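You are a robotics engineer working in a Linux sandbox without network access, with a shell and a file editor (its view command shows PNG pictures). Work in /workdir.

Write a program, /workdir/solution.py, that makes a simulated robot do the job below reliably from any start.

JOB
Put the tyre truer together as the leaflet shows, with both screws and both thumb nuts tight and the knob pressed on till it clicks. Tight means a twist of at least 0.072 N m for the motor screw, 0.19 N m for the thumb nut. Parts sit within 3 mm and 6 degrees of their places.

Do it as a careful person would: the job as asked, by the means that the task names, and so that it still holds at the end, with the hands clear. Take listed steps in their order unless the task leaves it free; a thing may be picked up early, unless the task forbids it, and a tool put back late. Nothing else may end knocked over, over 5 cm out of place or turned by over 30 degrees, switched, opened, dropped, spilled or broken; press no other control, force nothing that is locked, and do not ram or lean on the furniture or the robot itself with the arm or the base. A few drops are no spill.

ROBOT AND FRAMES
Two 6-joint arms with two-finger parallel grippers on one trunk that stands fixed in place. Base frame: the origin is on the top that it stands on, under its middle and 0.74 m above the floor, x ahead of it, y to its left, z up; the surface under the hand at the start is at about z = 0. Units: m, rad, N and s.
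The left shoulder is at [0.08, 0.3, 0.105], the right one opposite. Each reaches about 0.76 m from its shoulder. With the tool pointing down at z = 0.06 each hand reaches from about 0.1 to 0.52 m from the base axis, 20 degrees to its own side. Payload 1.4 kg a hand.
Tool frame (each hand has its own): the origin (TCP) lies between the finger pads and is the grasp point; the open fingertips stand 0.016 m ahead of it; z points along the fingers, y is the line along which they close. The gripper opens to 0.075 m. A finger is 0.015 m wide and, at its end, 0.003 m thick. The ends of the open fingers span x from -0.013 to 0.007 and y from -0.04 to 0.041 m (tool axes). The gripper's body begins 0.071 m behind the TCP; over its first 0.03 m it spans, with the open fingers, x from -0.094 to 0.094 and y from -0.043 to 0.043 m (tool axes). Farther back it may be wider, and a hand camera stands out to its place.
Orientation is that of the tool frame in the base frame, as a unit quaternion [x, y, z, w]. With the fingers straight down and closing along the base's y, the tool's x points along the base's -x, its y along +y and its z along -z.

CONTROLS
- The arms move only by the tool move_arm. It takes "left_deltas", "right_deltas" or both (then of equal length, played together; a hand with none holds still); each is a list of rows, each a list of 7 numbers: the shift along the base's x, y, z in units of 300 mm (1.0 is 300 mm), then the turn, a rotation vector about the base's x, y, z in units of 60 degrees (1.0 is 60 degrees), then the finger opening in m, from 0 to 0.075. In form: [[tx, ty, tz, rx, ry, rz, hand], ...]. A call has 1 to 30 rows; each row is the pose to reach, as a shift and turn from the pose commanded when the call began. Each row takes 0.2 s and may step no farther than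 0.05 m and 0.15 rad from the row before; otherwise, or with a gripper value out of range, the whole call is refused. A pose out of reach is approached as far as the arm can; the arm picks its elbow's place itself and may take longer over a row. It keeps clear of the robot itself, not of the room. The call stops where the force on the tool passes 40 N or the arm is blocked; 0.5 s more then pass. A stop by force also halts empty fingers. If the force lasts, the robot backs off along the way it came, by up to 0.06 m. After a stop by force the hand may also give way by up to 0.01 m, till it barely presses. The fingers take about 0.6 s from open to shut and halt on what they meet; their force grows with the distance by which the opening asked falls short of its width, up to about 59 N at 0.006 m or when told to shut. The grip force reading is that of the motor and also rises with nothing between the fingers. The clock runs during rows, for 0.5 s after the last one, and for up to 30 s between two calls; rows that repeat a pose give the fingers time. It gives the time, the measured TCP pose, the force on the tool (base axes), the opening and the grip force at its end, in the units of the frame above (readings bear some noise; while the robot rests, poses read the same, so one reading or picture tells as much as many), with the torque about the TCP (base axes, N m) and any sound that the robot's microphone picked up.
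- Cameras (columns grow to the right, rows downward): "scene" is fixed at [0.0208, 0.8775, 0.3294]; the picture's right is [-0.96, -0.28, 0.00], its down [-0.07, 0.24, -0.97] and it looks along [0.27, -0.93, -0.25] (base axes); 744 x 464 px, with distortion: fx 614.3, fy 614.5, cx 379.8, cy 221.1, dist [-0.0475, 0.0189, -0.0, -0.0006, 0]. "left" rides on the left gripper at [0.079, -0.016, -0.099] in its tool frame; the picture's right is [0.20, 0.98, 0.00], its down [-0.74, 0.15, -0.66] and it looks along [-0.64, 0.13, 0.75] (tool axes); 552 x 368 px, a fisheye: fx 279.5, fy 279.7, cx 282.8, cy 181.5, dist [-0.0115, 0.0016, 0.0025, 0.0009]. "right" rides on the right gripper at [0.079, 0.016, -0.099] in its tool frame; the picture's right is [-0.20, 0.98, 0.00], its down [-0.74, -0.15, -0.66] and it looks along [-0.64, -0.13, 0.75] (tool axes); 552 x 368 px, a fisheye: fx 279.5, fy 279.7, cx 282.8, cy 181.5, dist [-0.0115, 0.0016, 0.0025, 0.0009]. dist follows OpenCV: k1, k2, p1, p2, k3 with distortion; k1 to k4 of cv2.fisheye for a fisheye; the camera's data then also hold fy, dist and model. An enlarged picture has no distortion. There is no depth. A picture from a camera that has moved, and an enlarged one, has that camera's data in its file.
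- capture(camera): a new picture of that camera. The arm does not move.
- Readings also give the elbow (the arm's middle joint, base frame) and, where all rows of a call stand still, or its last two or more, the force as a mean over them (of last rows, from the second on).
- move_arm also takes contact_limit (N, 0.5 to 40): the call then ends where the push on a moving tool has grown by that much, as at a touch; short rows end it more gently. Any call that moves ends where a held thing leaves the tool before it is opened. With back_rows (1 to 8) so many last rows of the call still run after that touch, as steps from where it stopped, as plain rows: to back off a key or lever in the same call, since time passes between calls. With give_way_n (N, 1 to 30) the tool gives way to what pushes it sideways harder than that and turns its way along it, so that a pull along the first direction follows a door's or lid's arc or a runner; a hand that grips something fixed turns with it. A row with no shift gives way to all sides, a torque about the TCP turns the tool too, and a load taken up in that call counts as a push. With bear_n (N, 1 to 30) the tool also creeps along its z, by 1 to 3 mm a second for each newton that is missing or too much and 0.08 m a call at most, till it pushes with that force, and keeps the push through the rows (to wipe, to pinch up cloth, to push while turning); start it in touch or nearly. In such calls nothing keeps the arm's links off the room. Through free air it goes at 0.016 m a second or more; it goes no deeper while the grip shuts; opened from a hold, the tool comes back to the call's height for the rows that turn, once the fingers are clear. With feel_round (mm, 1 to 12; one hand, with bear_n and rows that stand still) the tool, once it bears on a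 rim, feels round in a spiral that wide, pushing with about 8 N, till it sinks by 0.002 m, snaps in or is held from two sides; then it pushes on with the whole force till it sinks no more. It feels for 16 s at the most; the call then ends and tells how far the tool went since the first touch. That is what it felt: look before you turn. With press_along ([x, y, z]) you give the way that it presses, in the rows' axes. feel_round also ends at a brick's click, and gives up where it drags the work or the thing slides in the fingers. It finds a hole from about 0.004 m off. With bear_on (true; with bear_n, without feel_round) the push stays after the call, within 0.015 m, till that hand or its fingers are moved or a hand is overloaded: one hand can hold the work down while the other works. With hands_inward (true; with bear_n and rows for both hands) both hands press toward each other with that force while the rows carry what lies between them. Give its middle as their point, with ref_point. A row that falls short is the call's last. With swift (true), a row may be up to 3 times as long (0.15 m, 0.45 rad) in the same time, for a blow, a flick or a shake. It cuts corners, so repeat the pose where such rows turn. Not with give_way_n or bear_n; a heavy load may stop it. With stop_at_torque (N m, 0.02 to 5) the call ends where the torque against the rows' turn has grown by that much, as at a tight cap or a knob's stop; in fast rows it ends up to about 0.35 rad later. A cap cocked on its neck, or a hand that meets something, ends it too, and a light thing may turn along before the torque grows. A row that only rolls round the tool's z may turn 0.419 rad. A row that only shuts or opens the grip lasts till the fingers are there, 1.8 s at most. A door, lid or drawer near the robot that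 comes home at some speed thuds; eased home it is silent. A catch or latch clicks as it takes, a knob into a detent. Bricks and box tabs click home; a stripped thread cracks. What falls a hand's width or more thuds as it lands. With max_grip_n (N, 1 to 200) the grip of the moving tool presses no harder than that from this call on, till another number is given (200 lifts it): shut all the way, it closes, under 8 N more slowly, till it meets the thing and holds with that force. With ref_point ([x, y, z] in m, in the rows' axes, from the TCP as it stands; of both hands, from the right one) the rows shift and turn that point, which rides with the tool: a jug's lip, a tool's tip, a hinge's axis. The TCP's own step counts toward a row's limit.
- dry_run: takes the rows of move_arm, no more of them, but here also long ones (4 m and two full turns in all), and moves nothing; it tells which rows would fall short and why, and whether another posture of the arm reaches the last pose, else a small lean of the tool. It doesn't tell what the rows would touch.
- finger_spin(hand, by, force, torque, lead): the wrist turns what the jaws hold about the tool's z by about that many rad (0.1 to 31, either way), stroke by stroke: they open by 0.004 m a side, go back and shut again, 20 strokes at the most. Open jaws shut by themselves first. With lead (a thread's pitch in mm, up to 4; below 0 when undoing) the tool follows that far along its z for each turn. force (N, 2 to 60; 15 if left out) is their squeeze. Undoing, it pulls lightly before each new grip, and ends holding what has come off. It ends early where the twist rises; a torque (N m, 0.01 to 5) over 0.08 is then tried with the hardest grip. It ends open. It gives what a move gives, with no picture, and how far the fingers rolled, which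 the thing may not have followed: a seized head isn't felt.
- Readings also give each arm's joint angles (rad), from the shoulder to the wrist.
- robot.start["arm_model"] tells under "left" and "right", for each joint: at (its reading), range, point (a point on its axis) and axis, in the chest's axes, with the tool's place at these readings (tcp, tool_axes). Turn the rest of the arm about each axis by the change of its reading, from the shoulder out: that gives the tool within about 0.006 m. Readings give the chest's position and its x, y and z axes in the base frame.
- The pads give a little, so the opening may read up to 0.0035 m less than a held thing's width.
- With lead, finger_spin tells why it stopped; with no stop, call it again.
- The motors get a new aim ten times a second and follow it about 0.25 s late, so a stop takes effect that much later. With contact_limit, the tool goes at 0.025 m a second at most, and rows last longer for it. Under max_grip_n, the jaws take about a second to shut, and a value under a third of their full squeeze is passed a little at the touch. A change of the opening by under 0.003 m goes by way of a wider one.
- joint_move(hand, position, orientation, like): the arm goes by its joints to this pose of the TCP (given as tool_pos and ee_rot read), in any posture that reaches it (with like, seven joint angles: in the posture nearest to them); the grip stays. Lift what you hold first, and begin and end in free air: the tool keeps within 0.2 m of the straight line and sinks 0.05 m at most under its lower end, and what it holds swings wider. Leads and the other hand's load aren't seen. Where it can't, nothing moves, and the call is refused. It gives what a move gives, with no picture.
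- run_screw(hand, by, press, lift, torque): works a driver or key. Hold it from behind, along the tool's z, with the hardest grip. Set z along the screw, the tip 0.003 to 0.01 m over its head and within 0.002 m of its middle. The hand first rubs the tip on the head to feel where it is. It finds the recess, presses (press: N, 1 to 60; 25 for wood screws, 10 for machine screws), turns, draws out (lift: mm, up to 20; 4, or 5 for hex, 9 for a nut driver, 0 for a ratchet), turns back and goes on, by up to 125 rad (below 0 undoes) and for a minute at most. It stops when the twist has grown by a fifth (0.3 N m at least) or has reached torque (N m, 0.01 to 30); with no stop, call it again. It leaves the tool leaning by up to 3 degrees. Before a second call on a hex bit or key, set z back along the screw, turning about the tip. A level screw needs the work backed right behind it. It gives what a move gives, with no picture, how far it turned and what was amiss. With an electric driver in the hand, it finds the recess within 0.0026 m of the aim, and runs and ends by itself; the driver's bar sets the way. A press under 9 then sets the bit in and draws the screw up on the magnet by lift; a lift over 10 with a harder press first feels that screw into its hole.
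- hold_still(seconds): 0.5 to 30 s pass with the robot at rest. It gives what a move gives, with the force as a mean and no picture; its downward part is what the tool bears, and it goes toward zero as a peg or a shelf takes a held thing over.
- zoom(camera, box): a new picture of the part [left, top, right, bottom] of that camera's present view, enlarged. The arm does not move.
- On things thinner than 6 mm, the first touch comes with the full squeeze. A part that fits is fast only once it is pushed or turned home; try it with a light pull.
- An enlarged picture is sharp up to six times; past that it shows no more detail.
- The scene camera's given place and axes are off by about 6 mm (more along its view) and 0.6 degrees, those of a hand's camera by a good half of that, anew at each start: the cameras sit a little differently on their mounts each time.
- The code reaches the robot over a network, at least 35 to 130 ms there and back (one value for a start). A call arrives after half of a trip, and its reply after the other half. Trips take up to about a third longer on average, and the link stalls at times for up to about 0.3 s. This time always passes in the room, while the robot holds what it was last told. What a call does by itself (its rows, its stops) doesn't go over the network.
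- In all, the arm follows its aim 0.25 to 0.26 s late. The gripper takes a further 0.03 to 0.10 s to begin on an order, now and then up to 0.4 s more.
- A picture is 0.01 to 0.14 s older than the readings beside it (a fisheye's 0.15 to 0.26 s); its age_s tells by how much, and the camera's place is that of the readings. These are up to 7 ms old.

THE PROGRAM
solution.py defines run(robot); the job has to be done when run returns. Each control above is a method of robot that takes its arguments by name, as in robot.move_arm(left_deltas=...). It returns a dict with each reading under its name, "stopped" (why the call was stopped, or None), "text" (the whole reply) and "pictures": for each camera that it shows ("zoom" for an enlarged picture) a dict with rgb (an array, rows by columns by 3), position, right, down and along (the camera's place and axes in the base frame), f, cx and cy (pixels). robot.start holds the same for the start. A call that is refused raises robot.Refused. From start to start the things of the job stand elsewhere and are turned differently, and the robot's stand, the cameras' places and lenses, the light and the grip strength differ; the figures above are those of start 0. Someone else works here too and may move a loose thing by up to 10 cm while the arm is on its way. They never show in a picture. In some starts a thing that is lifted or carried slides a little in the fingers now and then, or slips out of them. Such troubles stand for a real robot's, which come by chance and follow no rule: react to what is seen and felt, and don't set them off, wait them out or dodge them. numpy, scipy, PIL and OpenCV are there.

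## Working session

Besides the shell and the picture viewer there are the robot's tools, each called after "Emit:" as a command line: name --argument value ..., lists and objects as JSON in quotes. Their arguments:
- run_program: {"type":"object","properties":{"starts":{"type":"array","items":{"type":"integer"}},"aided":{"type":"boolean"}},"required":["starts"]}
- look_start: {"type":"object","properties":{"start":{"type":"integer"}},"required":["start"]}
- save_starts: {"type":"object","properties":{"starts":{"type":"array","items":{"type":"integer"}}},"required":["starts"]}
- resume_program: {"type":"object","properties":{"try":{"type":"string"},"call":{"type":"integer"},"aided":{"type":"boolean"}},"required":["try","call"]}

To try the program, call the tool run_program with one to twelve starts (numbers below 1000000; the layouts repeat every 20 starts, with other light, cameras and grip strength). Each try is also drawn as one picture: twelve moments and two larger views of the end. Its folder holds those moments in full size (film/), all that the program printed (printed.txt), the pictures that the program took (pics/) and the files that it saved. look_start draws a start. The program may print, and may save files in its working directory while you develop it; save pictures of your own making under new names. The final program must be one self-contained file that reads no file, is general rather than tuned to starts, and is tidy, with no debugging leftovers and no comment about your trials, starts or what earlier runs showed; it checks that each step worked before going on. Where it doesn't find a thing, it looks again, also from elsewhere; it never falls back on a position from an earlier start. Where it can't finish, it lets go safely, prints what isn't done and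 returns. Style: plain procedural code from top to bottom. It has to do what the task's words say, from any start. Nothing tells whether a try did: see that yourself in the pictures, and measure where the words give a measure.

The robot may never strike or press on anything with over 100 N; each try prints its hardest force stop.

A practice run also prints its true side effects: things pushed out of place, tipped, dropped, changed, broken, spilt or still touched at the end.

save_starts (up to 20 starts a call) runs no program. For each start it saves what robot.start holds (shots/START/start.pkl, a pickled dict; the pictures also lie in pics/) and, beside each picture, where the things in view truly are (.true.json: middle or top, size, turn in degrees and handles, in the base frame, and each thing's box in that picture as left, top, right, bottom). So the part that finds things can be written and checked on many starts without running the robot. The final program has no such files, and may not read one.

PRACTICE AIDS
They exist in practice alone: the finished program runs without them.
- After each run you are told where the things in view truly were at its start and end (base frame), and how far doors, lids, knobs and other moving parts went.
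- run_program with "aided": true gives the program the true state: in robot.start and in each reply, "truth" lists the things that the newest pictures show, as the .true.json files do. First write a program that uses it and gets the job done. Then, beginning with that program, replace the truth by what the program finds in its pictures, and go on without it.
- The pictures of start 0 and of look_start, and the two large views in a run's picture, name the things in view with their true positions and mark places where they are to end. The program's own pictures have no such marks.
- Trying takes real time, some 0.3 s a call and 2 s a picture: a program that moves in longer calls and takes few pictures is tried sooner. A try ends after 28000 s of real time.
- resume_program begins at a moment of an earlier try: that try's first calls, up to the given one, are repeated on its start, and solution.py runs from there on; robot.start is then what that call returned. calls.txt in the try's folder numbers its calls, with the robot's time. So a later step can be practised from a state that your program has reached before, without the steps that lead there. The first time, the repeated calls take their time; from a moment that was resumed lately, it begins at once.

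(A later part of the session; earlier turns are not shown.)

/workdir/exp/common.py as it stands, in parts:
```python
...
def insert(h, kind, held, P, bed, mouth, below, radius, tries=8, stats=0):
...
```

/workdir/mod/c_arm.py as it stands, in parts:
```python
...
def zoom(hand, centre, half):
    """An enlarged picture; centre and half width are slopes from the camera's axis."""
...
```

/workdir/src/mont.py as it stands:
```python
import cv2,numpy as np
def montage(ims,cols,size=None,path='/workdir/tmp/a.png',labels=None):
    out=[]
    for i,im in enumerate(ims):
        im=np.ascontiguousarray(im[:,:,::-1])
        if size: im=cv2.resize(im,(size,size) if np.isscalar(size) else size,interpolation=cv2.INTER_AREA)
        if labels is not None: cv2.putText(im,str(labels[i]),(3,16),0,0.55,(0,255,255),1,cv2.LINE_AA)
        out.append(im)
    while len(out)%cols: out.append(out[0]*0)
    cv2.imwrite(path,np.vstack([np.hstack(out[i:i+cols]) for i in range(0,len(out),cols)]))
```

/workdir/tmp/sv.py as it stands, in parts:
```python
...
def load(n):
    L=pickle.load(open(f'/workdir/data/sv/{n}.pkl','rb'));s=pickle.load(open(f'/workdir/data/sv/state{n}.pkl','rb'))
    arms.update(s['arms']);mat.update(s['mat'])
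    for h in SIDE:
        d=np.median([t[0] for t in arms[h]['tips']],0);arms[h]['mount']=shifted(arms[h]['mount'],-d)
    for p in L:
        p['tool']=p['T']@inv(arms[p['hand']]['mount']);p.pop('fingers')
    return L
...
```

```bash
cd /workdir && cat mod/d_parts.py mod/f_move.py; cat exp/common.py
```

```text
# ---------------------------------------------------------------- the kit (mm; each part stands on z = 0)

def mirrored(make):
    return [solid for s in (-1, 1) for solid in make(s)]


def dowel(at):
    return [rod(2, at, 16, 25, 2.5, look='metal'), rod(2, at, 25, 27, 2.5, 1.3, 'metal')]


def post(s):
    y = sorted((21 * s, 31 * s))
    return [box(-18.8, 6, *y, 16, 39.7, 'red'), box(-18.8, -13.3, *y, 39.7, 46, 'red'), box(-8.5, 6, *y, 39.7, 46, 'red'),
            rod(2, (-1, 26 * s), 46, 73.2, 2.5, look='metal'), rod(2, (-1, 26 * s), 73.2, 74, 2.5, 2.15, 'metal')]


def wheel(s):
    return [rod(0, (0, 15.8), *sorted((31.5 * s, 36 * s)), 4.3, look='metal'),
            rod(0, (0, 15.8), *sorted((36 * s, 47 * s)), 11.3, look='dark')]


MODEL = {
    'bed': [box(-66, 66, -82, 82, 0, 16, 'metal'), box(20, 59, 36, 78, 16, 35.5, 'dark'),
            rod(2, (39, 57), 35.5, 44, 3, look='metal'), rod(2, (39, 57), 44, 46, 3, 1.8, 'metal'),
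            hole((52, -18), 16, 2.3), hole((52, -58), 16, 2.3), *mirrored(post),
            *dowel((20, -62)), *dowel((52, -38)), *dowel((-36, 38)), *dowel((-36, -38))],
    'knob': [rod(2, (0, 0), 0, 16, 11, look='white')],
    'motor': [box(-32, 32, -41, 8, 0, 4.6, 'red'), *[hole(at, 4.6, 2.7) for at in ((-20, 0), (0, 0), (20, 0), (24, -32))],
              box(-28, 6, -37.5, -19.5, 4.6, 17.6, 'red'), rod(0, (-28.5, 25.6), -41.3, -34.7, 17.5, look='metal'),
              rod(0, (-28.5, 25.6), -30, -22, 14, look='metal'), rod(0, (-28.5, 25.6), -22, -2, 14.1, look='yellow'),
              rod(0, (-28.5, 25.6), -2, 6, 14, look='metal'), rod(0, (-28.5, 25.6), 6, 12, 13.5, look='dark')],
    'screw': [rod(2, (0, 0), 0, 9.6, 2.5, look='metal'), rod(2, (0, 0), 9.6, 12.7, 4.35, look='metal'),
              rod(2, (0, 0), 12.7, 14.05, 4.35, 3.6, 'metal')],
    'spindle': [rod(0, (0, 15.8), -3.2, 3.2, 15.8, look='metal'), rod(0, (0, 15.8), -31.5, 31.5, 2, look='metal'),
                *mirrored(wheel)],
    'clamp': [box(-35, 35, -12.5, 12.5, 12.1, 18.7, 'red'), box(-32, -20, -12, 12, 0, 12.1, 'red'),
              box(20, 32, -12, 12, 0, 12.1, 'red'), hole((-26, 5.5), 18.7, 2.8), hole((26, 5.5), 18.7, 2.8)],
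    'nut': [rod(2, (0, 0), 0, 4, 6, look='vague'), rod(2, (0, 0), 4, 14.2, 12.3, look='brass'), hole((0, 0), 14.2, 2.5)],
    'block': [box(-54, 54, -9.4, 9.4, 0, 37.5, 'dark'), box(-54, -30, -0.4, 13.7, 12, 38.3, 'orange'),
              box(30, 54, -0.4, 13.7, 12, 38.3, 'orange')],
}


def on_bed(x, y, z, degrees=-90):
    return pose(rz(np.radians(degrees)), np.array([x, y, z]) * MM)


# ---------------------------------------------------------------- getting about

def raised(hand, T, z):
    """T lifted to the height z and tipped outward as little as the arm needs."""
    p = np.r_[T[:2, 3], z]
    axis = -rz(bearing(hand, p))[:, 1]
    for lean in np.arange(0, 1.2, 0.03):
        lifted = pose(turn(lean * axis) @ T[:3, :3], p)
        if reachable(hand, lifted, 0.02):
            return lifted
    raise Trouble('a pose is out of reach')


def column(hand, T, z):
    """Poses straight up from T to the height z."""
    n = int(max(z - T[2, 3], 0) / 0.02 + 0.9)
    return [T] + [raised(hand, T, T[2, 3] + (z - T[2, 3]) * (i + 1) / n) for i in range(n)]


def route(hand, A, B, z):
    """True poses from A up to the height z, across by the joints and down to B."""
    rise, fall = column(hand, A, z), column(hand, B, z)[::-1]
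    a, b = ik(hand, rise[-1]), ik(hand, fall[0])
    a, b = angles_for(hand, rise[-1]), angles_for(hand, fall[0])
    n = int(max(np.abs(b - a).max() / 0.1, norm(offset(rise[-1], fall[0])[:3]) / 0.035)) + 1
    across = [true_pose(hand, c)[0] for c in np.linspace(a, b, n + 1)[1:-1]]
    return rise[1:] + [T if T[2, 3] > z else raised(hand, T, z) for T in across] + fall


def travel(hand, T, z=TRAVEL_Z, jaws=None):
    path = [tool_pose(hand)]
    for stop in route(hand, path[0], T, z):
        path += between(path[-1], stop, 0.045, 0.14)
    aims = aims_for(hand, path[1:], fk_true(hand))
    if not play(hand, aims + aims[-1:], jaws):
        raise Trouble('the arm was stopped on its way')


def fk_true(hand):
    """The true pose that the present command stands for, with half of the arm's lag put down to friction."""
    a = read_angles(hand)
    lag = offset(arms[hand]['aim'], read_pose(hand))
    return nudge(true_pose(hand, a)[0], 0.5 * lag)


def park(hand):
    travel(hand, leaning(hand, np.array([0.25, 0.42 * SIDE[hand], 0.17]), 0.5 * SIDE[hand]))


def approach(hand, goal, lift):
    """Come to a commanded pose from above and always from the same side, so that the joints' play is taken up alike."""
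    side = rz(bearing(hand, goal[:3, 3]))[:, 1]
    aims = [nudge(goal, np.r_[side * s * 0.006 + UP * lift * u, 0, 0, 0.04 * s]) for s, u in
            ((1, 1), (1, 1), (0.5, 0.9), (0, 0.8), (0, 0.55), (0, 0.3), (0, 0.12), (0, 0), (0, 0))]
    first = between(arms[hand]['aim'], shifted(arms[hand]['aim'], UP * 0.5 * lift)) + between(arms[hand]['aim'], aims[0])[:-1]
    return play(hand, first + aims)
import pickle, time
np.set_printoptions(precision=2, suppress=True, linewidth=200)
LOG = open('log.txt', 'w', buffering=1)
PICS = []
T0 = time.time()
def say(*a): print(round(time.time() - T0), *a, file=LOG)
def keep(pic, tag):
    PICS.append({**{k: v for k, v in pic.items() if k != 'tone'}, 'tag': tag}); return pic
def dump(): pickle.dump(PICS, open('pics.pkl', 'wb'))
def save_state(name='state.pkl', **extra): pickle.dump(dict(arms=arms, mat=mat, t=link['reply']['t'], **extra), open(name, 'wb'))
def load_state(path):
    s = pickle.load(open(path, 'rb')); arms.update(s['arms']); mat.update(s['mat']); return s
def report(h, tag=''):
    r = link['reply']
    extra = {k: v for k, v in r.items() if k not in ('pictures', 'text', 'truth', 'stopped', 't') and not any(w in k for w in ('tool_pos', 'ee_rot', '_force', 'torque', 'finger_gap', 'joint angles', 'elbow', 'chest', 'joints allow', 'mean force', 'arm_model', 'times;'))}
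    say(tag, 't', r['t'], 'stop', r['stopped'], 'p', tool_pose(h)[:3, 3] * 1e3, 'F', reading(h, 'force'), 'gap', reading(h, 'finger_gap') * 1e3, reading(h, 'finger_force'), extra)
NAMES = {'truer motor': 'motor', 'wheel spindle': 'spindle', 'spindle clamp': 'clamp', 'abrasive block': 'block', 'motor screw': 'screw', 'thumb nut': 'nut', 'speed knob': 'knob', 'truer bed': 'bed'}
def truth(start):
    import json
    out = {}
    for t in json.load(open(f'/workdir/shots/{start % 20}/pics/000_scene.true.json'))['things']:
        if t['name'] in NAMES:
            k = NAMES[t['name']]; R = rz(np.radians(t['yaw'] + (90 if k == 'bed' else 0)))
            c = np.array(t['centre'][:2] + [t['foot_top_z'][0]])
            out.setdefault(k, []).append(pose(R, c + R @ {'motor': [0.0046, 0.0188, 0], 'block': [0, -0.002, 0]}.get(k, [0, 0, 0])))
    return out
def calibrate(h):
    travel(h, raised(h, tool_pose(h), 0.15))
    res = []
    for p, yaw in [((0.3, 0.2, 0.15), 0.0), ((0.36, 0.1, 0.135), -1.2), ((0.3, 0.1, 0.14), 0.6)]:
        travel(h, leaning(h, np.array(p) * [1, SIDE[h], 1], yaw * SIDE[h]))
        if len(res) < 1:
            d, sh = fingertip_offset(h); res.append(d); say(h, 'tips', d * 1e3, sh)
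            arms[h]['mount'] = shifted(arms[h]['mount'], -d)
        before = tool_pose(h); pic = fix(h); say('fix', pic['fixed'], offset(tool_pose(h), before) * 1e3)
FLAT = [0.003, 0.003, 0, 0, 0, 0.05]
def refine(h, kind, O, radius, spread=FLAT, search=0.008, tag=None):
    fix(h); pic = keep(look_at(h, O[:3, 3] + UP * 0.01, radius), tag or kind)
    s = np.arange(-search, search + 1e-6, 0.0006)
    O1 = search_edges([pic], MODEL[kind], [shifted(O, [x, y, 0]) for x in s for y in s])
    O2, sh = fit_edges([pic], MODEL[kind], O1, spread)
    say('refine', kind, offset(O2, O) * 1e3, round(sh, 2)); PICS[-1]['fit'] = (kind, O2)
    return O2
def settle(h, T, lift=0.012, tol=0.0004, tries=6, ztol=0.001):
    goal = aims_for(h, [T])[0]
    for i in range(tries):
        approach(h, goal, lift); pic = fix(h); e = offset(T, tool_pose(h)); say('  settle', pic['fixed'], e * 1e3)
        if norm(e[:2]) < tol and abs(e[2]) < ztol and norm(e[3:]) < 0.015: break
        goal = nudge(goal, e * (1 if norm(e[:3]) > 0.001 else 0.6))
def in_hand(h, kind, G, radius, spread=(0.002, 0.002, 0.001, 0.03, 0.03, 0.03)):
    T = tool_pose(h); O = T @ G
    pic = keep(look_at(h, O[:3, 3] + UP * 0.008, radius), 'hand')
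    O2, sh = fit_edges([pic], MODEL[kind], O, spread); say('in hand', offset(O2, O) * 1e3, round(sh, 2)); PICS[-1]['fit'] = (kind, O2)
    return inv(T) @ O2
def pick(h, kind, O, grasp, jaws, radius, force=200, tol=0.001):
    """grasp: function of the part's pose -> tool pose"""
    travel(h, shifted(grasp(O), UP * 0.035), jaws=jaws)
    O = refine(h, kind, O, radius); G = grasp(O)
    move(h, shifted(G, UP * 0.01)); settle(h, G, tol=tol, tries=3)
    set_jaws(h, 0, 6, max_grip_n=force); report(h, 'grasp'); fix(h); held = inv(tool_pose(h)) @ O
    held = in_hand(h, kind, held, radius)
    move(h, shifted(tool_pose(h), UP * 0.02)); report(h, 'lift'); held = in_hand(h, kind, held, radius)
    return held, O
def descend(h, held, P, bed, n, radius, step=0.002, every=3, stop=12):
    f0 = reading(h, 'force')
    for i in range(n):
        e = (P - tool_pose(h) @ held)[:3, 3]
        move(h, shifted(tool_pose(h), np.r_[0.5 * e[:2], -step]), rest=2); fix(h)
        say('   in bed', offset(inv(bed) @ tool_pose(h) @ held, inv(bed) @ P) * 1e3, 'F', reading(h, 'force'), link['reply'].get('heard'))
        if i % every == every - 1: keep(look_at(h, P[:3, 3], radius), 'down')
        if link['reply']['stopped'] or reading(h, 'force')[2] - f0[2] > stop: break
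_record = record
def record(hand, reply):
    a = ik(hand, arms[hand]['aim']); ok = _record(hand, reply)
    if not ok: say('CUT', reply['stopped'], {k: v for k, v in reply.items() if 'reach' in k}, 'aim', a, 'read', read_angles(hand))
    elif reply.get('heard'): say('HEARD', reply['heard'])
    return ok
_play = play
def play(hand, aims, jaws=None, **options):
    ok = _play(hand, aims, jaws, **options)
    if not ok and not link['reply']['stopped']: say('path', np.array([np.r_[ik(hand, T), T[:3, 3]] for T in aims if ik(hand, T) is not None]).round(3).tolist())
    return ok
def grip_at(tip, yaw, lean):
    """Tool pose in a part's axes with the middle of the fingertips at tip (mm)."""
    return hand_pose(np.array(tip) * MM, yaw, lean, yaw) @ pose(p=[0, 0, -0.0155])
def spin(h, **kw):
    r = link['robot'].finger_spin(hand=h, **kw); link['reply'] = r; arms[h]['aim'] = read_pose(h); arms[h]['jaws'] = float(reading(h, 'finger_gap')); fix(h); report(h, 'spin')
    say('   yaw', np.degrees(heading(tool_pose(h) @ pose(FLIP))), 'torque', reading(h, 'wrist_torque'))
def height(h, kind, P, bed, radius, lo=-0.006, hi=0.006, tag='h'):
    fix(h); pic = keep(look_at(h, P[:3, 3] + UP * 0.01, radius), tag)
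    O = search_edges([pic], MODEL[kind], [shifted(P, UP * z) for z in np.arange(lo, hi, 0.0002)])
    O, sh = fit_edges([pic], MODEL[kind], O, [0.0003, 0.0003, 0.003, 0.02, 0.02, 0], (0.7, 0.5, 0.4)); PICS[-1]['fit'] = (kind, O)
    say('  height', offset(inv(bed) @ O, inv(bed) @ P) * 1e3, round(sh, 2)); return O
def rows_with(h, aims, jaws, **options):
    arm = arms[h]
    rows = [[*map(float, offset(T, arm['aim']) / np.repeat([0.3, np.pi / 3], 3)), float(j)] for T, j in zip(aims, jaws)]
    arm['aim'] = aims[-1]; arm['jaws'] = float(jaws[-1])
    return record(h, link['robot'].move_arm(**{h + '_deltas': rows}, **options))
def ideal(h, T): return fk(h, angles_for(h, T))
def strokes(h, kind, P, bed, O, G, sweep, n, jaws, force, floor, radius, lift=0.008, every=1):
    """G: tool pose in the part's frame at the start of a stroke. floor: lowest tool z."""
    c = O[:3, 3].copy(); trim = np.zeros(6); m = int(sweep / 0.14) + 1
    def start():
        T = pose(P[:3, :3], c) @ G; T[2, 3] = max(T[2, 3], floor); return T
    def arc(T, trim): return [nudge(ideal(h, swung(T, c, -UP * a)), trim) for a in np.linspace(0, sweep, m + 1)]
    lag = offset(arms[h]['aim'], ideal(h, tool_pose(h))); say('lag', lag * 1e3); lag[2] = max(lag[2], -0.005)
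    A = arc(tool_pose(h), lag); trim = np.r_[0, 0, -0.002, 0, 0, 0]
    for i in range(n):
        T0 = tool_pose(h)
        rows_with(h, A[:1] * 2 + A[1:] + A[-1:] * 2, [0] * (m + 4), max_grip_n=force(i) if callable(force) else force)
        say(i, 'turned', offset(tool_pose(h), swung(T0, c, -UP * sweep)) * 1e3, 'F', reading(h, 'force'), 'tq', reading(h, 'wrist_torque'), reading(h, 'finger_gap'), reading(h, 'finger_force'))
        T = start(); A = arc(T, trim); up = [shifted(a, UP * lift) for a in A[::-1]]
        seq = [arms[h]['aim']] * 2 + up[:1] * 2 + up[1:] + [shifted(A[0], UP * lift * u) for u in (1, 0.7, 0.4, 0.2, 0, 0)]
        rows_with(h, seq, [jaws] * len(seq))
        for k in range(3):
            fix(h); e = offset(T, tool_pose(h)); trim += 0.7 * e; say('    err', e * 1e3, 'trim', trim[:3] * 1e3)
            if norm(e[:2]) < 0.002 and abs(e[2]) < 0.0012: break
            A = arc(T, trim); seq = [shifted(A[0], UP * lift * u) for u in (1, 1, 1, 0.7, 0.4, 0.2, 0, 0)]; rows_with(h, seq, [jaws] * len(seq))
        if i % every == 0:
            pic = keep(look_at(h, c + UP * 0.01, radius), f's{i}')
            O, sh = fit_edges([pic], MODEL[kind], search_edges([pic], MODEL[kind], [shifted(O, UP * z) for z in np.arange(-0.002, 0.001, 0.0002)]), [0.0002, 0.0002, 0.003, 0, 0, 0], (0.7, 0.5, 0.4)); PICS[-1]['fit'] = (kind, O)
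            c = O[:3, 3].copy(); say('    part', offset(inv(bed) @ O, inv(bed) @ P)[:3] * 1e3, round(sh, 2))
    return O
def attempt(h, goal, lift=0.014, side_step=0.005):
    side = rz(bearing(h, goal[:3, 3]))[:, 1]
    top = shifted(goal, UP * lift); now = arms[h]['aim']
    up = shifted(now, UP * max(top[2, 3] - now[2, 3], 0))
    aims = between(now, up) + [up] + between(up, nudge(top, np.r_[side * side_step, 0, 0, 0.03]))
    aims += [aims[-1], nudge(top, np.r_[side * side_step / 2, 0, 0, 0.015]), top] + [shifted(goal, UP * z) for z in np.arange(lift - 0.002, -0.0001, -0.002)] + [goal]
    return play(h, aims)
def insert(h, kind, held, P, bed, mouth, below, radius, tries=8, stats=0):
    T = shifted(P, UP * (mouth + 0.005)) @ inv(held); trim = np.zeros(6)
    for i in range(2):
        attempt(h, nudge(ideal(h, T), trim), 0.008); fix(h); e = offset(T, tool_pose(h)); trim += e; say('  hover', e * 1e3)
    T = shifted(P, UP * (mouth - below)) @ inv(held); n = 0
    for i in range(tries):
        attempt(h, nudge(ideal(h, T), trim), below + 0.007); fix(h)
        O = tool_pose(h) @ held; e = offset(P, O); ok = -e[2] < mouth - 0.0015
        say('  try', ok, e * 1e3, 'F', reading(h, 'force'), link['reply'].get('heard'))
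        if ok:
            n += 1
            if n > stats: return True
        else:
            trim[:2] += 0.7 * e[:2]; trim[3:] += 0.5 * e[3:]
            if i < 6: keep(look_at(h, P[:3, 3] + UP * mouth, radius), 'rim')['fit'] = (kind, O)
    return ok
def run(robot):
    try: main(robot)
    finally: dump()
def gauge(h, kind, bed, at, fitted, lo, hi, radius, tag):
    """Refit the bed with what is on it, then the height of the part at its place."""
    P = bed @ at
    pic = keep(look_at(h, P[:3, 3] + UP * 0.01, radius), tag)
    model = MODEL['bed']
    s = np.arange(-0.003, 0.0031, 0.0005)
    base = bed @ fitted[0][1]
    B = search_edges([pic], MODEL[fitted[0][0]], [shifted(base, [x, y, 0]) for x in s for y in s])
    B, sh = fit_edges([pic], MODEL[fitted[0][0]], B, [0.002, 0.002, 0, 0, 0, 0.02], (1, 0.7, 0.5, 0.4))
    new = B @ inv(fitted[0][1]); P = new @ at
    O = search_edges([pic], MODEL[kind], [shifted(P, UP * z) for z in np.arange(lo, hi, 0.0002)], [(MODEL[k], new @ a) for k, a in fitted])
    O, sh2 = fit_edges([pic], MODEL[kind], O, [0.0002, 0.0002, 0.003, 0, 0, 0], (0.7, 0.5, 0.4), [(MODEL[k], new @ a) for k, a in fitted]); pic['fit'] = (kind, O); PICS[-1]['fit'] = (kind, O)
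    say('    bed moved', offset(new, bed)[[0, 1, 5]] * 1e3, round(sh, 2), 'part', offset(O, P)[:3] * 1e3, round(sh2, 2))
    return new, (O - P)[2, 3]
def strokes2(h, kind, bed, at, fitted, z, G, sweep, n, jaws, force, floor, radius, lift=0.008, press=0.002):
    m = int(sweep / 0.14) + 1
    def start():
        T = shifted(bed @ at, UP * z) @ G; T[2, 3] = max(T[2, 3], floor); return T
    def arc(T, trim): return [nudge(ideal(h, swung(T, (bed @ at)[:3, 3], -UP * a)), trim) for a in np.linspace(0, sweep, m + 1)]
    lag = offset(arms[h]['aim'], ideal(h, tool_pose(h))); say('lag', lag * 1e3); lag[2] = max(lag[2], -0.005)
    A = arc(tool_pose(h), lag); trim = np.r_[0, 0, -0.002, 0, 0, 0]
    for i in range(n):
        T0 = tool_pose(h); c = (bed @ at)[:3, 3]
        rows_with(h, A[:1] * 2 + [shifted(a, -UP * press) for a in A[1:] + A[-1:] * 2], [0] * (m + 4), max_grip_n=force(i) if callable(force) else force)
        say(i, 'turned', offset(tool_pose(h), swung(T0, c, -UP * sweep)) * 1e3, 'F', reading(h, 'force'), 'tq', reading(h, 'wrist_torque'), reading(h, 'finger_gap'), reading(h, 'finger_force'))
        T = start(); A = arc(T, trim); up = [shifted(a, UP * lift) for a in A[::-1]]
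        seq = [arms[h]['aim']] * 2 + up[:1] * 2 + up[1:] + [shifted(A[0], UP * lift * u) for u in (1, 0.7, 0.4, 0.2, 0, 0)]
        rows_with(h, seq, [jaws] * len(seq))
        fix(h); bed, z = gauge(h, kind, bed, at, fitted, z - 0.002, z + 0.001, radius, f's{i}'); T = start()
        for k in range(3):
            if k: fix(h)
            e = offset(T, tool_pose(h)); trim += 0.5 * e; say('    err', e * 1e3, 'trim', trim[:3] * 1e3)
            if norm(e[:2]) < 0.002 and -0.002 < e[2] < 0.0025: break
            A = arc(T, trim); seq = [shifted(A[0], UP * lift * u) for u in (1, 1, 1, 0.7, 0.4, 0.2, 0, 0)]; rows_with(h, seq, [jaws] * len(seq))
    return bed
def true_thing(name, near):
    L = [t for t in link['reply'].get('truth', {}).get('things', []) if t['name'] == name] if isinstance(link['reply'].get('truth'), dict) else [t for t in link['reply'].get('truth', []) if t['name'] == name]
    return min(L, key=lambda t: norm(np.array(t['centre'][:2]) - near[:2])) if L else None
def strokes3(h, kind, name, bed, at, fitted, z, G, sweep, plan, jaws, floor, radius, lift=0.008, press=0.001):
    m = int(sweep / 0.14) + 1
    def start():
        T = shifted(bed @ at, UP * z) @ G; T[2, 3] = max(T[2, 3], floor); return T
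    def arc(T, trim): return [nudge(ideal(h, swung(T, (bed @ at)[:3, 3], -UP * a)), trim) for a in np.linspace(0, sweep, m + 1)]
    lag = offset(arms[h]['aim'], ideal(h, tool_pose(h))); say('lag', lag * 1e3); lag[2] = max(lag[2], -0.005)
    A = arc(tool_pose(h), lag); trim = np.r_[0, 0, -0.002, 0, 0, 0]; stops = 0
    for i in range(60):
        shut, tq = plan[min(stops, len(plan) - 1)]
        T0 = tool_pose(h); c = (bed @ at)[:3, 3]
        ok = rows_with(h, A[:1] * 2 + [shifted(a, -UP * press) for a in A[1:] + A[-1:]], [shut] * (m + 3), max_grip_n=200, stop_at_torque=tq)
        done = -offset(tool_pose(h), T0)[5]
        say(i, 'turned', round(np.degrees(done)), 'F', reading(h, 'force'), 'tq', reading(h, 'wrist_torque'), reading(h, 'finger_gap'), reading(h, 'finger_force'), (shut, tq), link['reply'].get('heard'))
        if z < -0.004: stops += 1
        now = arms[h]['aim']; T = start(); A = arc(T, trim); up = [shifted(a, UP * lift) for a in A[:int(np.clip(done / sweep * m + 0.5, 0, m)) + 1][::-1]]
        seq = [now] * 2 + between(now, up[0]) + up + [shifted(A[0], UP * lift * u) for u in (1, 0.7, 0.4, 0.2, 0, 0)]
        rows_with(h, seq[:30], [jaws] * len(seq))
        fix(h); r = None
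        bed, z = gauge(h, kind, bed, at, fitted, z - 0.001, z + 0.0007, radius, f's{i}'); T = start()
        if r:
            link['reply'] = r; t = true_thing(name, c); say('    truth', t and (t['centre'], t['yaw']))
        for k in range(3):
            if k: fix(h)
            e = offset(T, tool_pose(h)); trim += 0.5 * e; trim[:3] = np.clip(trim[:3], -0.005, 0.005); say('    err', e * 1e3, 'trim', trim[:3] * 1e3)
            if norm(e[:2]) < 0.003 and -0.0022 < e[2] < 0.0025: break
            A = arc(T, trim); seq = [shifted(A[0], UP * lift * u) for u in (1, 1, 1, 0.7, 0.4, 0.2, 0, 0)]; rows_with(h, seq, [jaws] * len(seq))
        if stops >= len(plan): break
    return bed
```

```bash
cd /workdir && cat tmp/sv.py; cat exp/e8.py; cat build.py; cat tmp/last.sh; ls data data/sv tmp | head -150; cat shots/0/pics/000_scene.true.json | head -c 3000
```

```text
import sys;sys.path.insert(0,'/workdir');sys.path.insert(0,'/workdir/src')
from lib import *
import lib,pickle,json
from mont import montage
np.set_printoptions(precision=2, suppress=True, linewidth=200)
def load(n):
    L=pickle.load(open(f'/workdir/data/sv/{n}.pkl','rb'));s=pickle.load(open(f'/workdir/data/sv/state{n}.pkl','rb'))
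    arms.update(s['arms']);mat.update(s['mat'])
    for h in SIDE:
        d=np.median([t[0] for t in arms[h]['tips']],0);arms[h]['mount']=shifted(arms[h]['mount'],-d)
    for p in L:
        p['tool']=p['T']@inv(arms[p['hand']]['mount']);p.pop('fingers')
    return L
NAMES = {'truer motor': 'motor', 'wheel spindle': 'spindle', 'spindle clamp': 'clamp', 'abrasive block': 'block', 'motor screw': 'screw', 'thumb nut': 'nut', 'speed knob': 'knob', 'truer bed': 'bed','stubby screwdriver':'driver'}
def truth(n):
    T=json.load(open(f'/workdir/shots/{n}/pics/000_scene.true.json'))['things']
    b=np.array([t for t in T if t['name']=='truer work board'][0]['centre'][:2])
    sh=(mat['origin']-b+0.025)%0.05-0.025
    out=[]
    for t in T:
        if t['name'] in NAMES:
            k=NAMES[t['name']];R=rz(np.radians(t['yaw']+(90 if k=='bed' else 0)));c=np.array(t['centre'][:2]+[t['foot_top_z'][0]])+np.r_[sh,0]
            out.append((k,pose(R,c+R@{'motor':[0.0046,0.0188,0],'block':[0,-0.002,0]}.get(k,[0,0,0])),t['tilt']))
    return out,b+sh,sh
def mosaic(L,res=0.002,z=0.012):
    corner=np.array([0.04,-0.56]);size=(int(0.54/res),int(1.06/res));best=np.full(size,9.);out=np.zeros(size+(3,),np.uint8)
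    X,Y=np.meshgrid(corner[0]+np.arange(size[0])*res,corner[1]+np.arange(size[1])*res,indexing='ij')
    for p in L:
        im=p['rgb'].copy();im[225:]=0
        tv=top_view(p,im,p['T'],corner,size,res,z);d=np.hypot(X-p['T'][0,3],Y-p['T'][1,3]);ok=(cv2.erode(tv.max(2),np.ones((3,3)))>0)&(d<best)
        out[ok]=tv[ok];best[ok]=d[ok]
    return out
if __name__=='__main__':
    M=[]
    for n in range(20):
        L=load(n);print(n,truth(n)[2]*1e3,end=' ');m=mosaic(L,0.0024)[::-1,::-1].copy();cv2.putText(m,str(n),(3,15),0,0.6,(255,255,0),2);M.append(m)
    cv2.imwrite('/workdir/tmp/a.png',np.vstack([np.hstack(M[i:i+4]) for i in range(0,20,4)])[...,::-1])
VIEWS = [(0.44, 0.26, -0.1), (0.36, 0.34, 1.33), (0.28, 0.34, 1.38), (0.24, 0.38, 1.32), (0.28, 0.26, -1.38), (0.24, 0.26, -1.72),
         (0.24, 0.06, -2.43), (0.24, 0.14, -1.63), (0.4, 0.06, -0.61)]
def main(robot):
    connect(robot)
    for h, s in SIDE.items():
        move(h, raised(h, tool_pose(h), 0.16))
    for h, s in SIDE.items():
        tips = []
        for i, (x, y, yaw) in enumerate([(0.33, 0.24, -0.5)] + VIEWS):
            travel(h, leaning(h, np.array([x, y * s, 0.17 if i else 0.15]), yaw * s), 0.15)
            before = tool_pose(h); pic = keep(fix(h), f'{h}{i}'); PICS[-1].update(hand=h, a=read_angles(h))
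            say(h, i, 't', link['reply']['t'], pic['fixed'], offset(tool_pose(h), before) * 1e3)
            if i in (0, 2, 5, 8):
                d, sh = fingertip_offset(h); tips.append((d, sh)); say('   tips', d * 1e3, round(sh, 2))
        arms[h]['tips'] = tips
        park(h)
    save_state()
import sys,glob
parts=sorted(glob.glob('/workdir/mod/*.py'))
src=''.join(open(p).read() for p in parts)
open('/workdir/lib.py','w').write(src)
for e in sys.argv[1:]: src+='\n\n'+open(e).read()
open('/workdir/solution.py','w').write(src)
cd /workdir; d=$(ls -d runs/* | tail -1); cat $d/log.txt | sed 's/\], \[/\n/g' | tail -${1:-80}; tail -1 $d/calls.txt; python tmp/show.py - $2
data:
cal11.pkl
cal6.pkl
close0.pkl
close11.pkl
sv

data/sv:
0.pkl
1.pkl
10.pkl
11.pkl
12.pkl
13.pkl
14.pkl
15.pkl
16.pkl
17.pkl
18.pkl
19.pkl
2.pkl
3.pkl
4.pkl
5.pkl
6.pkl
7.pkl
8.pkl
9.pkl
state0.pkl
state1.pkl
state10.pkl
state11.pkl
state12.pkl
state13.pkl
state14.pkl
state15.pkl
state16.pkl
state17.pkl
state18.pkl
state19.pkl
state2.pkl
state3.pkl
state4.pkl
state5.pkl
state6.pkl
state7.pkl
state8.pkl
state9.pkl

tmp:
a.png
b.png
cover.py
fing.py
fit1.py
fit2.py
fit3.py
kin0.py
last.sh
m0.png
plot.py
show.py
survey.py
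sv.py
t.py
{"time_s": 0.0, "things": [{"name": "truer motor", "centre": [0.389, 0.254, 0.027], "size": [0.073, 0.053, 0.043], "yaw": 161.0, "tilt": 0, "foot_top_z": [0.006, 0.049], "box": [190, 292, 267, 345]}, {"name": "wheel spindle", "centre": [0.475, -0.292, 0.021], "size": [0.094, 0.031, 0.031], "yaw": -177.0, "tilt": 0, "foot_top_z": [0.006, 0.037], "box": [302, 204, 348, 220]}, {"name": "spindle clamp", "centre": [0.195, 0.158, 0.013], "size": [0.07, 0.025, 0.019], "yaw": 172.0, "tilt": 7, "foot_top_z": [0.0, 0.027], "box": [375, 296, 433, 330]}, {"name": "abrasive block", "centre": [0.274, -0.212, 0.025], "size": [0.108, 0.023, 0.038], "yaw": -9.0, "tilt": 0, "foot_top_z": [0.006, 0.044], "box": [382, 212, 430, 240]}, {"name": "motor screw", "centre": [0.464, 0.151, 0.014], "size": [0.009, 0.009, 0.015], "yaw": 57.0, "tilt": 0, "foot_top_z": [0.006, 0.021], "box": [215, 284, 222, 295]}, {"name": "motor screw", "centre": [0.291, 0.353, 0.014], "size": [0.009, 0.009, 0.015], "yaw": 135.0, "tilt": 0, "foot_top_z": [0.006, 0.021], "box": [262, 366, 272, 381]}, {"name": "thumb nut", "centre": [0.357, -0.308, 0.013], "size": [0.025, 0.025, 0.014], "yaw": -19.0, "tilt": 0, "foot_top_z": [0.006, 0.02], "box": [375, 213, 383, 222]}, {"name": "thumb nut", "centre": [0.458, -0.184, 0.013], "size": [0.025, 0.025, 0.014], "yaw": -9.0, "tilt": 0, "foot_top_z": [0.006, 0.02], "box": [306, 225, 319, 233]}, {"name": "speed knob", "centre": [0.255, 0.203, 0.014], "size": [0.022, 0.022, 0.016], "yaw": -146.0, "tilt": 0, "foot_top_z": [0.006, 0.022], "box": [338, 311, 356, 331]}, {"name": "stubby screwdriver", "centre": [0.389, 0.371, 0.054], "size": [0.095, 0.036, 0.033], "yaw": 76.0, "tilt": 87, "foot_top_z": [0.005, 0.103], "handles": [[0.388, 0.369, 0.08]], "box": [150, 288, 189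, 346]}, {"name": "truer bed", "centre": [0.378, 0.075, 0.043], "size": [0.164, 0.132, 0.074], "yaw": -90.0, "tilt": 0, "foot_top_z": [0.006, 0.08], "box": [230, 230, 356, 306]}, {"name": "truer work board", "centre": [0.37, 0.075, 0.02], "size": [0.86, 0.33, 0.04], "yaw": -90.0, "tilt": 0, "foot_top_z": [0.0, 0.04], "box": [-17, 212, 435, 470]}, {"name": "truer leaflet", "centre": [0.645, 0.058, 0.133], "size": [0.42, 0.193, 0.265], "yaw": -91.0, "tilt": 0, "foot_top_z": [0.0, 0.265], "box": [-11, 103, 263, 324]}]}
```

View /workdir/start0/pics/000_scene.png

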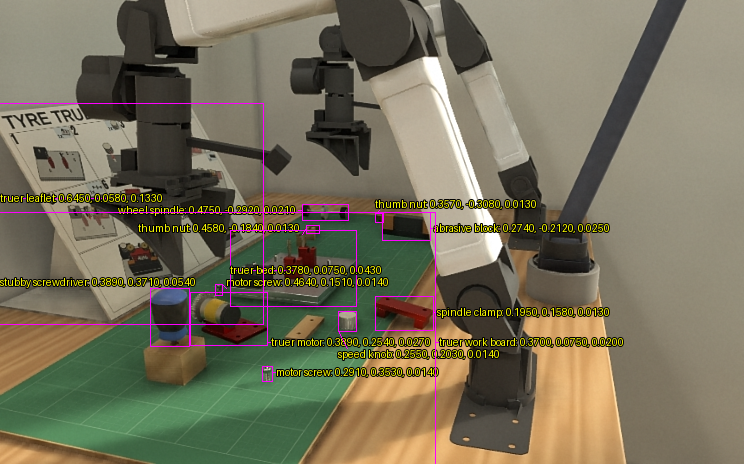

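```bash
cd /workdir && python build.py && python tmp/sv.py
```

```text
0 [6.8 1.8] 1 [2.84 1.15] 2 [ -4.77 -10.51] 3 [-7.27 -0.31] 4 [ 2.7  -2.07] 5 [ 0.34 -2.67] 6 [-0.25 -2.08] 7 [-12.53 -20.69] 8 [-3.79 -3.04] 9 [11.35 12.59] 10 [ -9.57 -10.37] 11 [-2.82  4.1 ] 12 [-3.26  4.48] 13 [-7.3   0.67] 14 [-1.1   0.28] 15 [-6.14 -1.67] 16 [ 2.24 -5.64] 17 [ 1.05 -5.93] 18 [-1.21  2.97] 19 [-8.44 -2.12] 
```

View /workdir/tmp/a.png

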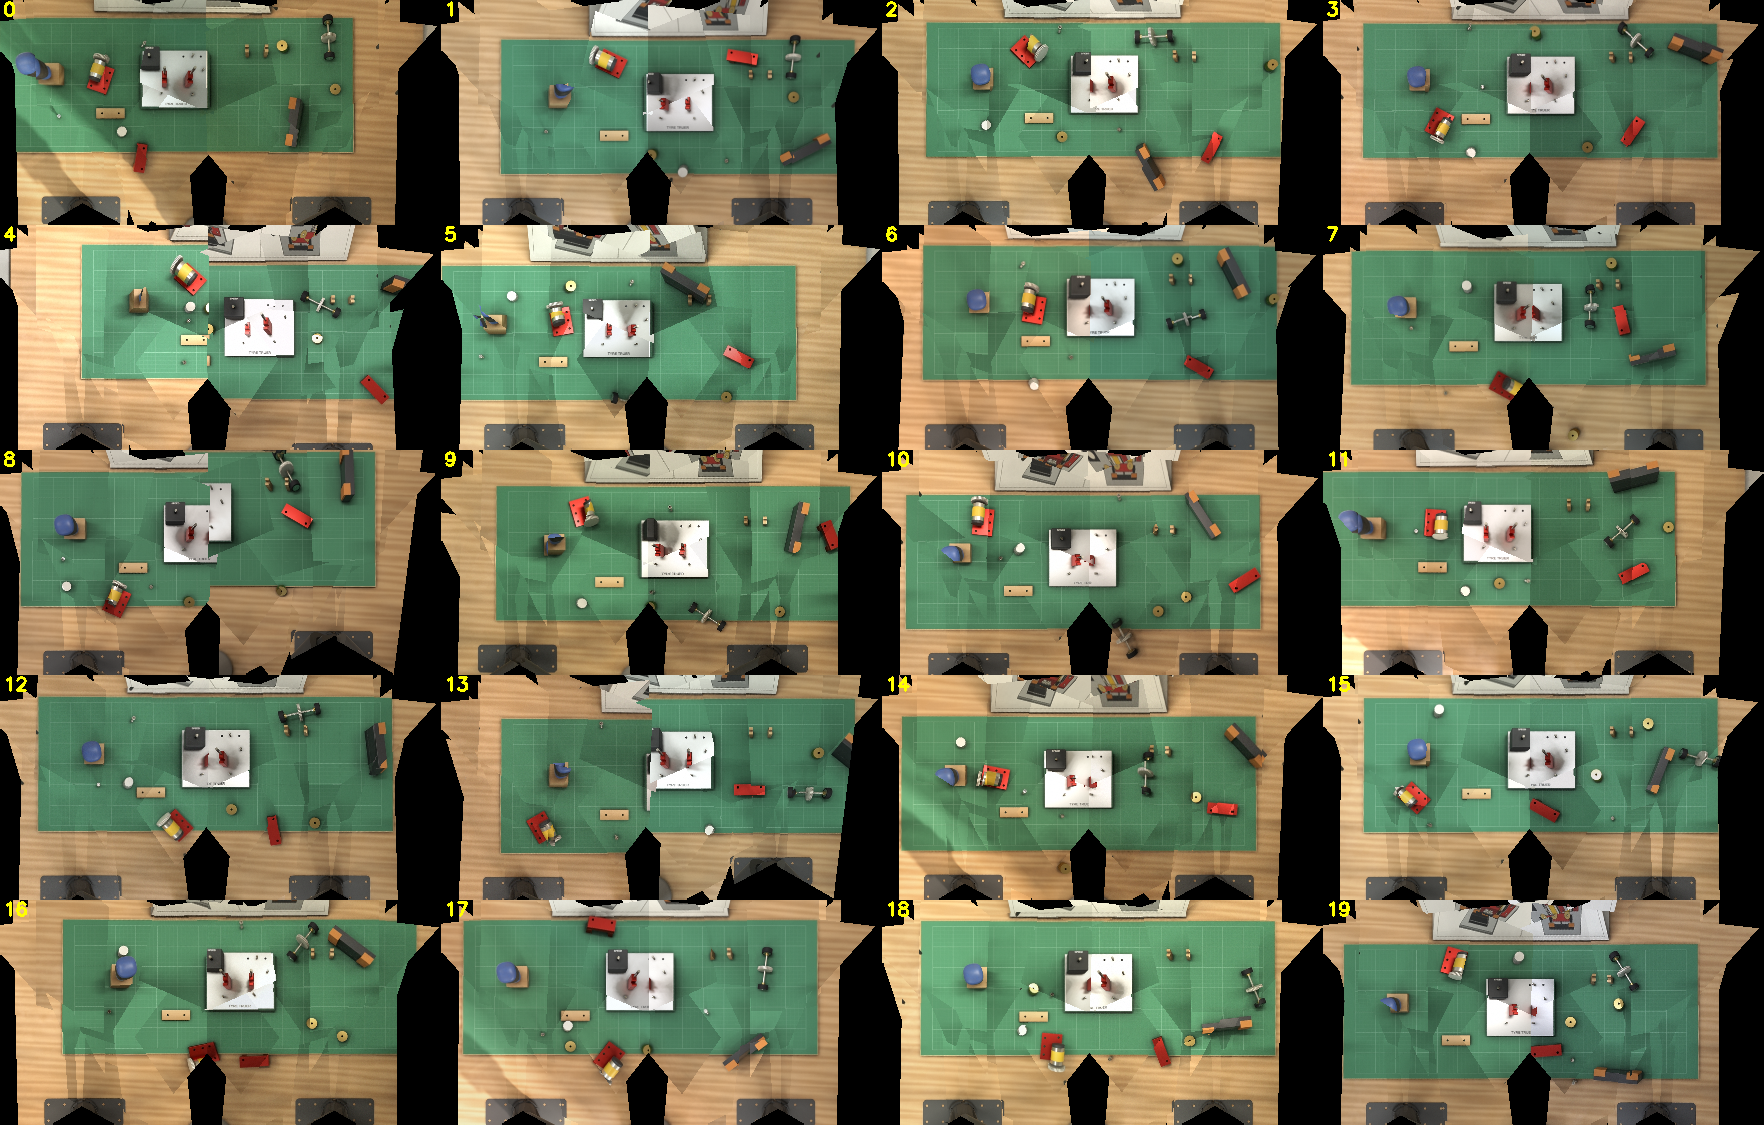

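```bash
cd /workdir && ls pics src | head -60; ls runs | head -80 | tr '\n' ' '; ls runs/00[1-3]*/pics | head -40
```

```text
pics:

src:
__pycache__
dev0.py
dimfit.py
edge.py
kin.py
mont.py
vis.py
002_start1 003_start6 004_start6 005_start11 005_start6 006_start11 007_start0 008_start11 009_start11 010_start11 011_start0 012_start0 013_start0 014_start0 015_start0 016_start0 017_start0 018_start0 019_start0 020_start0 021_start0 022_start0 023_start0 024_start0 025_start0 026_start0 027_start0 028_start0 029_start0 029_start1 029_start10 029_start11 029_start2 029_start3 029_start4 029_start5 029_start6 029_start7 029_start8 029_start9 030_start12 030_start13 030_start14 030_start15 030_start16 030_start17 030_start18 030_start19 runs/002_start1/pics:
000_left.json
000_left.png
000_right.json
000_right.png
000_scene.json
000_scene.png

runs/003_start6/pics:
000_left.json
000_left.png
000_right.json
000_right.png
000_scene.json
000_scene.png
001_zoom.json
001_zoom.png
002_zoom.json
002_zoom.png
003_zoom.json
003_zoom.png
004_zoom.json
004_zoom.png
005_zoom.json
005_zoom.png
006_zoom.json
006_zoom.png
007_zoom.json
007_zoom.png
008_zoom.json
008_zoom.png
009_zoom.json
009_zoom.png
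010_zoom.json
010_zoom.png
011_zoom.json
011_zoom.png
```

```bash
cd /workdir && cat > tmp/t.py <<'E'
from sv import *
L=load(7)
ims=[p['rgb'] for p in L[:10]]
print(ims[0].shape,L[0]['f'],L[0]['cx'],L[0]['cy'],L[0].keys())
cv2.imwrite('/workdir/tmp/a.png',np.vstack([np.hstack(ims[i:i+3]) for i in (0,3,6)])[...,::-1])
E
cd tmp && python t.py; cat ../src/mont.py show.py
```

```text
(552, 552, 3) 278.5 275.8 277.5 dict_keys(['position', 'right', 'down', 'along', 'f', 'cx', 'cy', 'age_s', 'rgb', 'T', 'tool', 'fixed', 'tag', 'hand', 'a'])
import cv2,numpy as np
def montage(ims,cols,size=None,path='/workdir/tmp/a.png',labels=None):
    out=[]
    for i,im in enumerate(ims):
        im=np.ascontiguousarray(im[:,:,::-1])
        if size: im=cv2.resize(im,(size,size) if np.isscalar(size) else size,interpolation=cv2.INTER_AREA)
        if labels is not None: cv2.putText(im,str(labels[i]),(3,16),0,0.55,(0,255,255),1,cv2.LINE_AA)
        out.append(im)
    while len(out)%cols: out.append(out[0]*0)
    cv2.imwrite(path,np.vstack([np.hstack(out[i:i+cols]) for i in range(0,len(out),cols)]))
import sys;sys.path.insert(0,'/workdir');sys.path.insert(0,'/workdir/src')
from lib import *
from mont import montage
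import pickle,glob
def drawn(p,fits=None):
    im=p['rgb'].copy()
    for kind,O in ([p['fit']] if 'fit' in p else []) if fits is None else fits:
        P,_=seen_edges(p,MODEL[kind],O,(),0.0008)
        for u in project(p,apply(inv(p['T'])@O,P)):cv2.circle(im,(int(round(u[0]*4)),int(round(u[1]*4))),4,(0,255,255),-1,cv2.LINE_AA,2)
    return im
if __name__=='__main__':
    d=sorted(glob.glob('/workdir/runs/*/pics.pkl'))[-1] if sys.argv[1]=='-' else glob.glob(f'/workdir/runs/{sys.argv[1]}*/pics.pkl')[0]
    L=pickle.load(open(d,'rb'));I=list(range(len(L)))
    if len(sys.argv)>2:I=eval(sys.argv[2])
    print(d,len(L));n=len(I);cols=2 if n<5 else 3 if n<7 else 4 if n<13 else 5
    montage([drawn(L[i]) for i in I],cols,size=min(552,1600//cols),labels=[f"{i} {L[i]['tag']}" for i in I])
```

View /workdir/tmp/a.png

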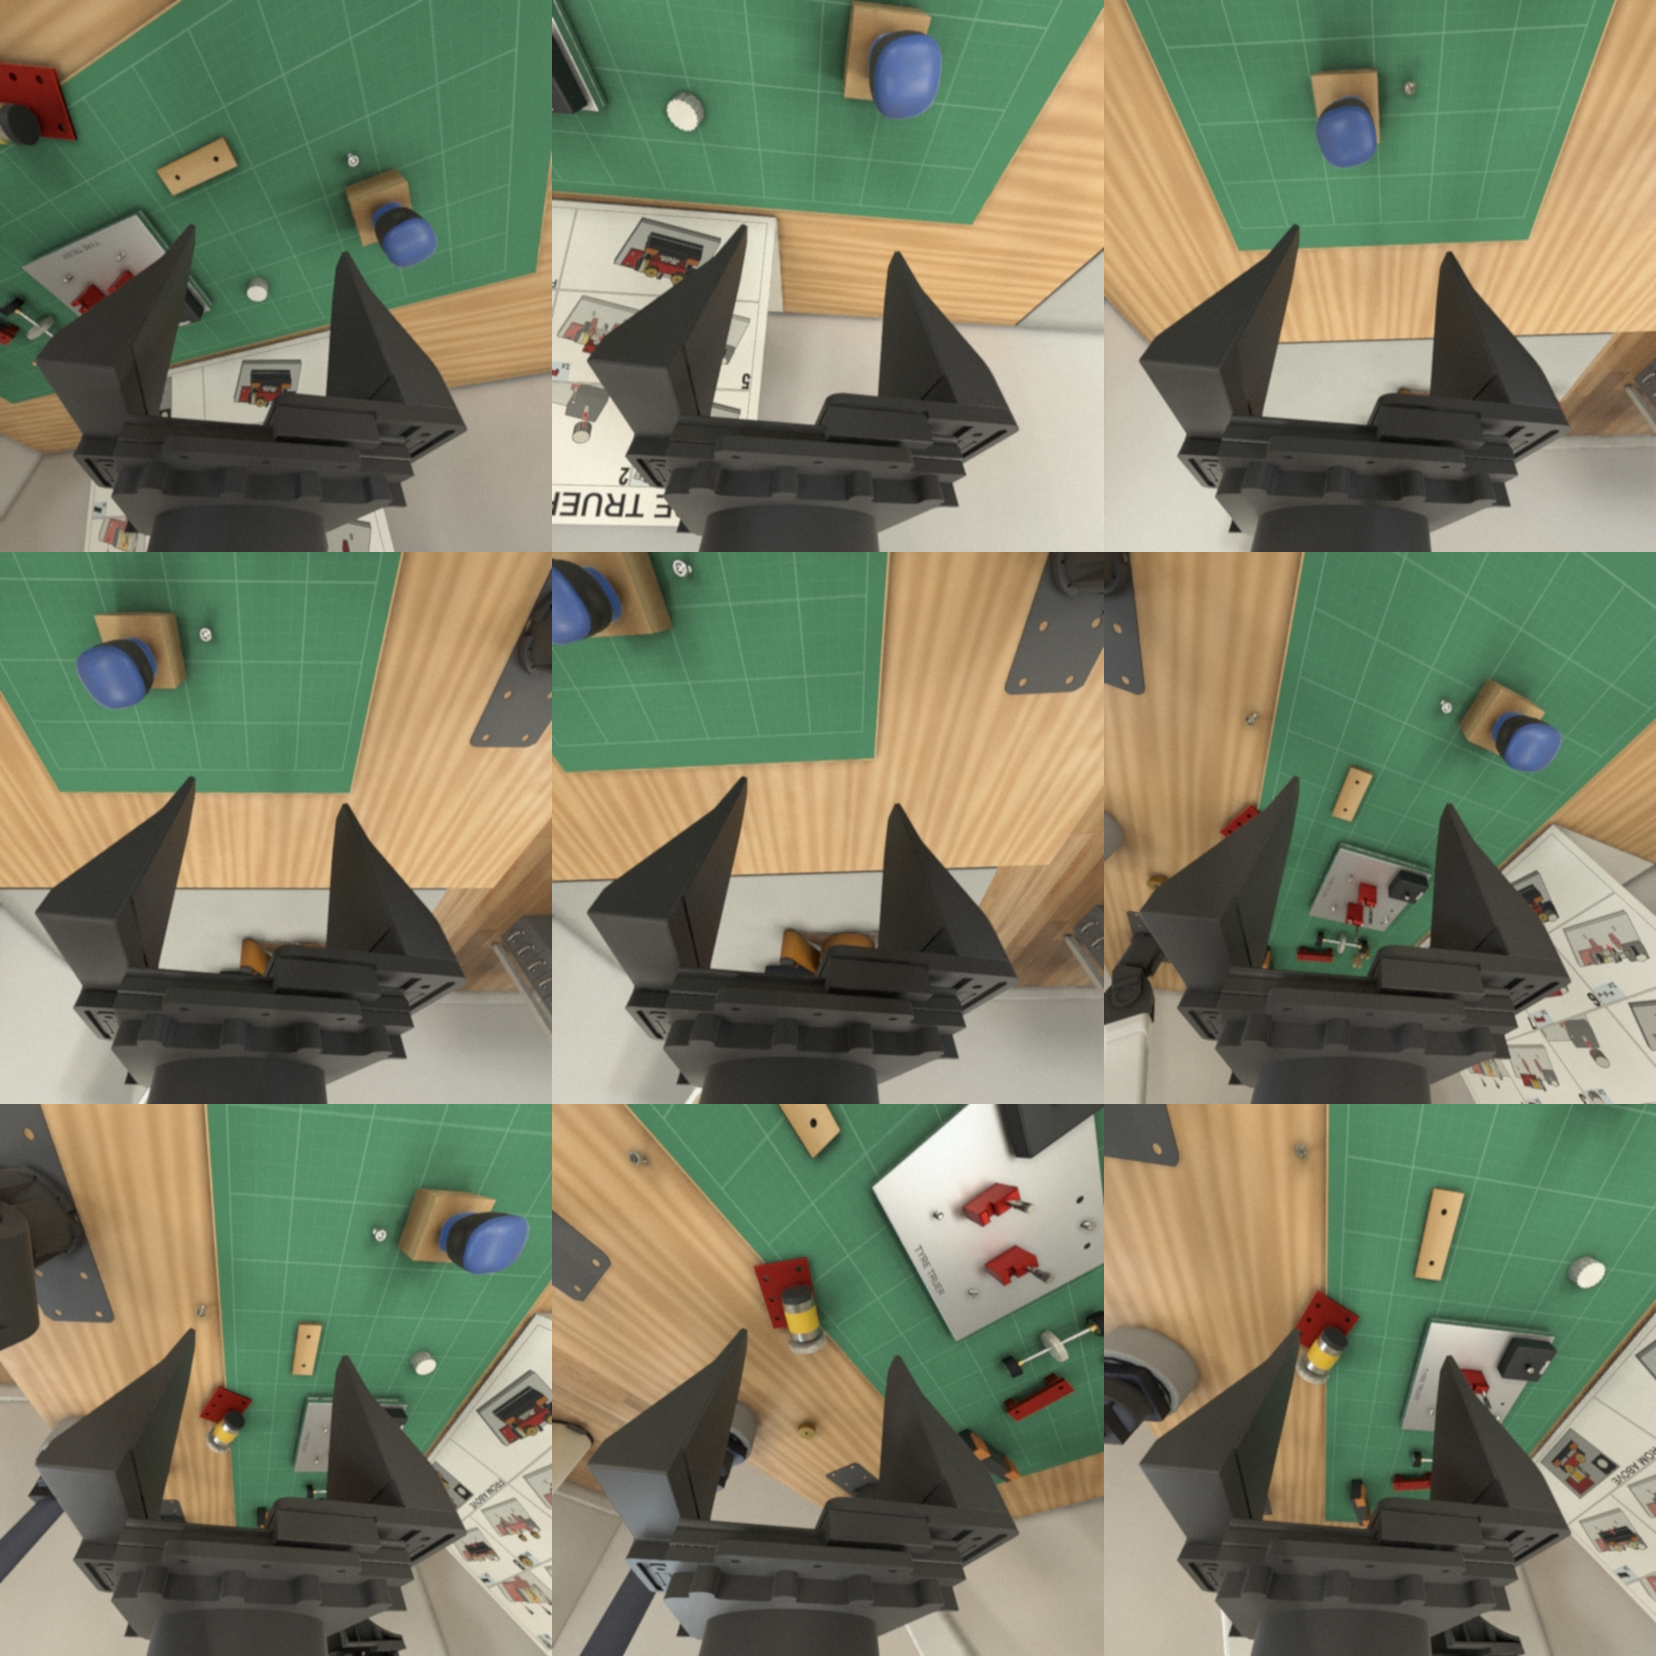

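```bash
cd /workdir && python - <<'E'
import sys;sys.path.insert(0,'src')
from mont import montage
import cv2,glob
F=sorted(glob.glob('runs/003_start6/pics/*zoom.png'))+sorted(glob.glob('runs/004_start6/pics/*zoom.png'))
print(len(F))
montage([cv2.imread(f)[...,::-1] for f in F[:30]],6,size=260,labels=[f[5:8]+f[-13:-9] for f in F[:30]])
E
```

```text
14
```

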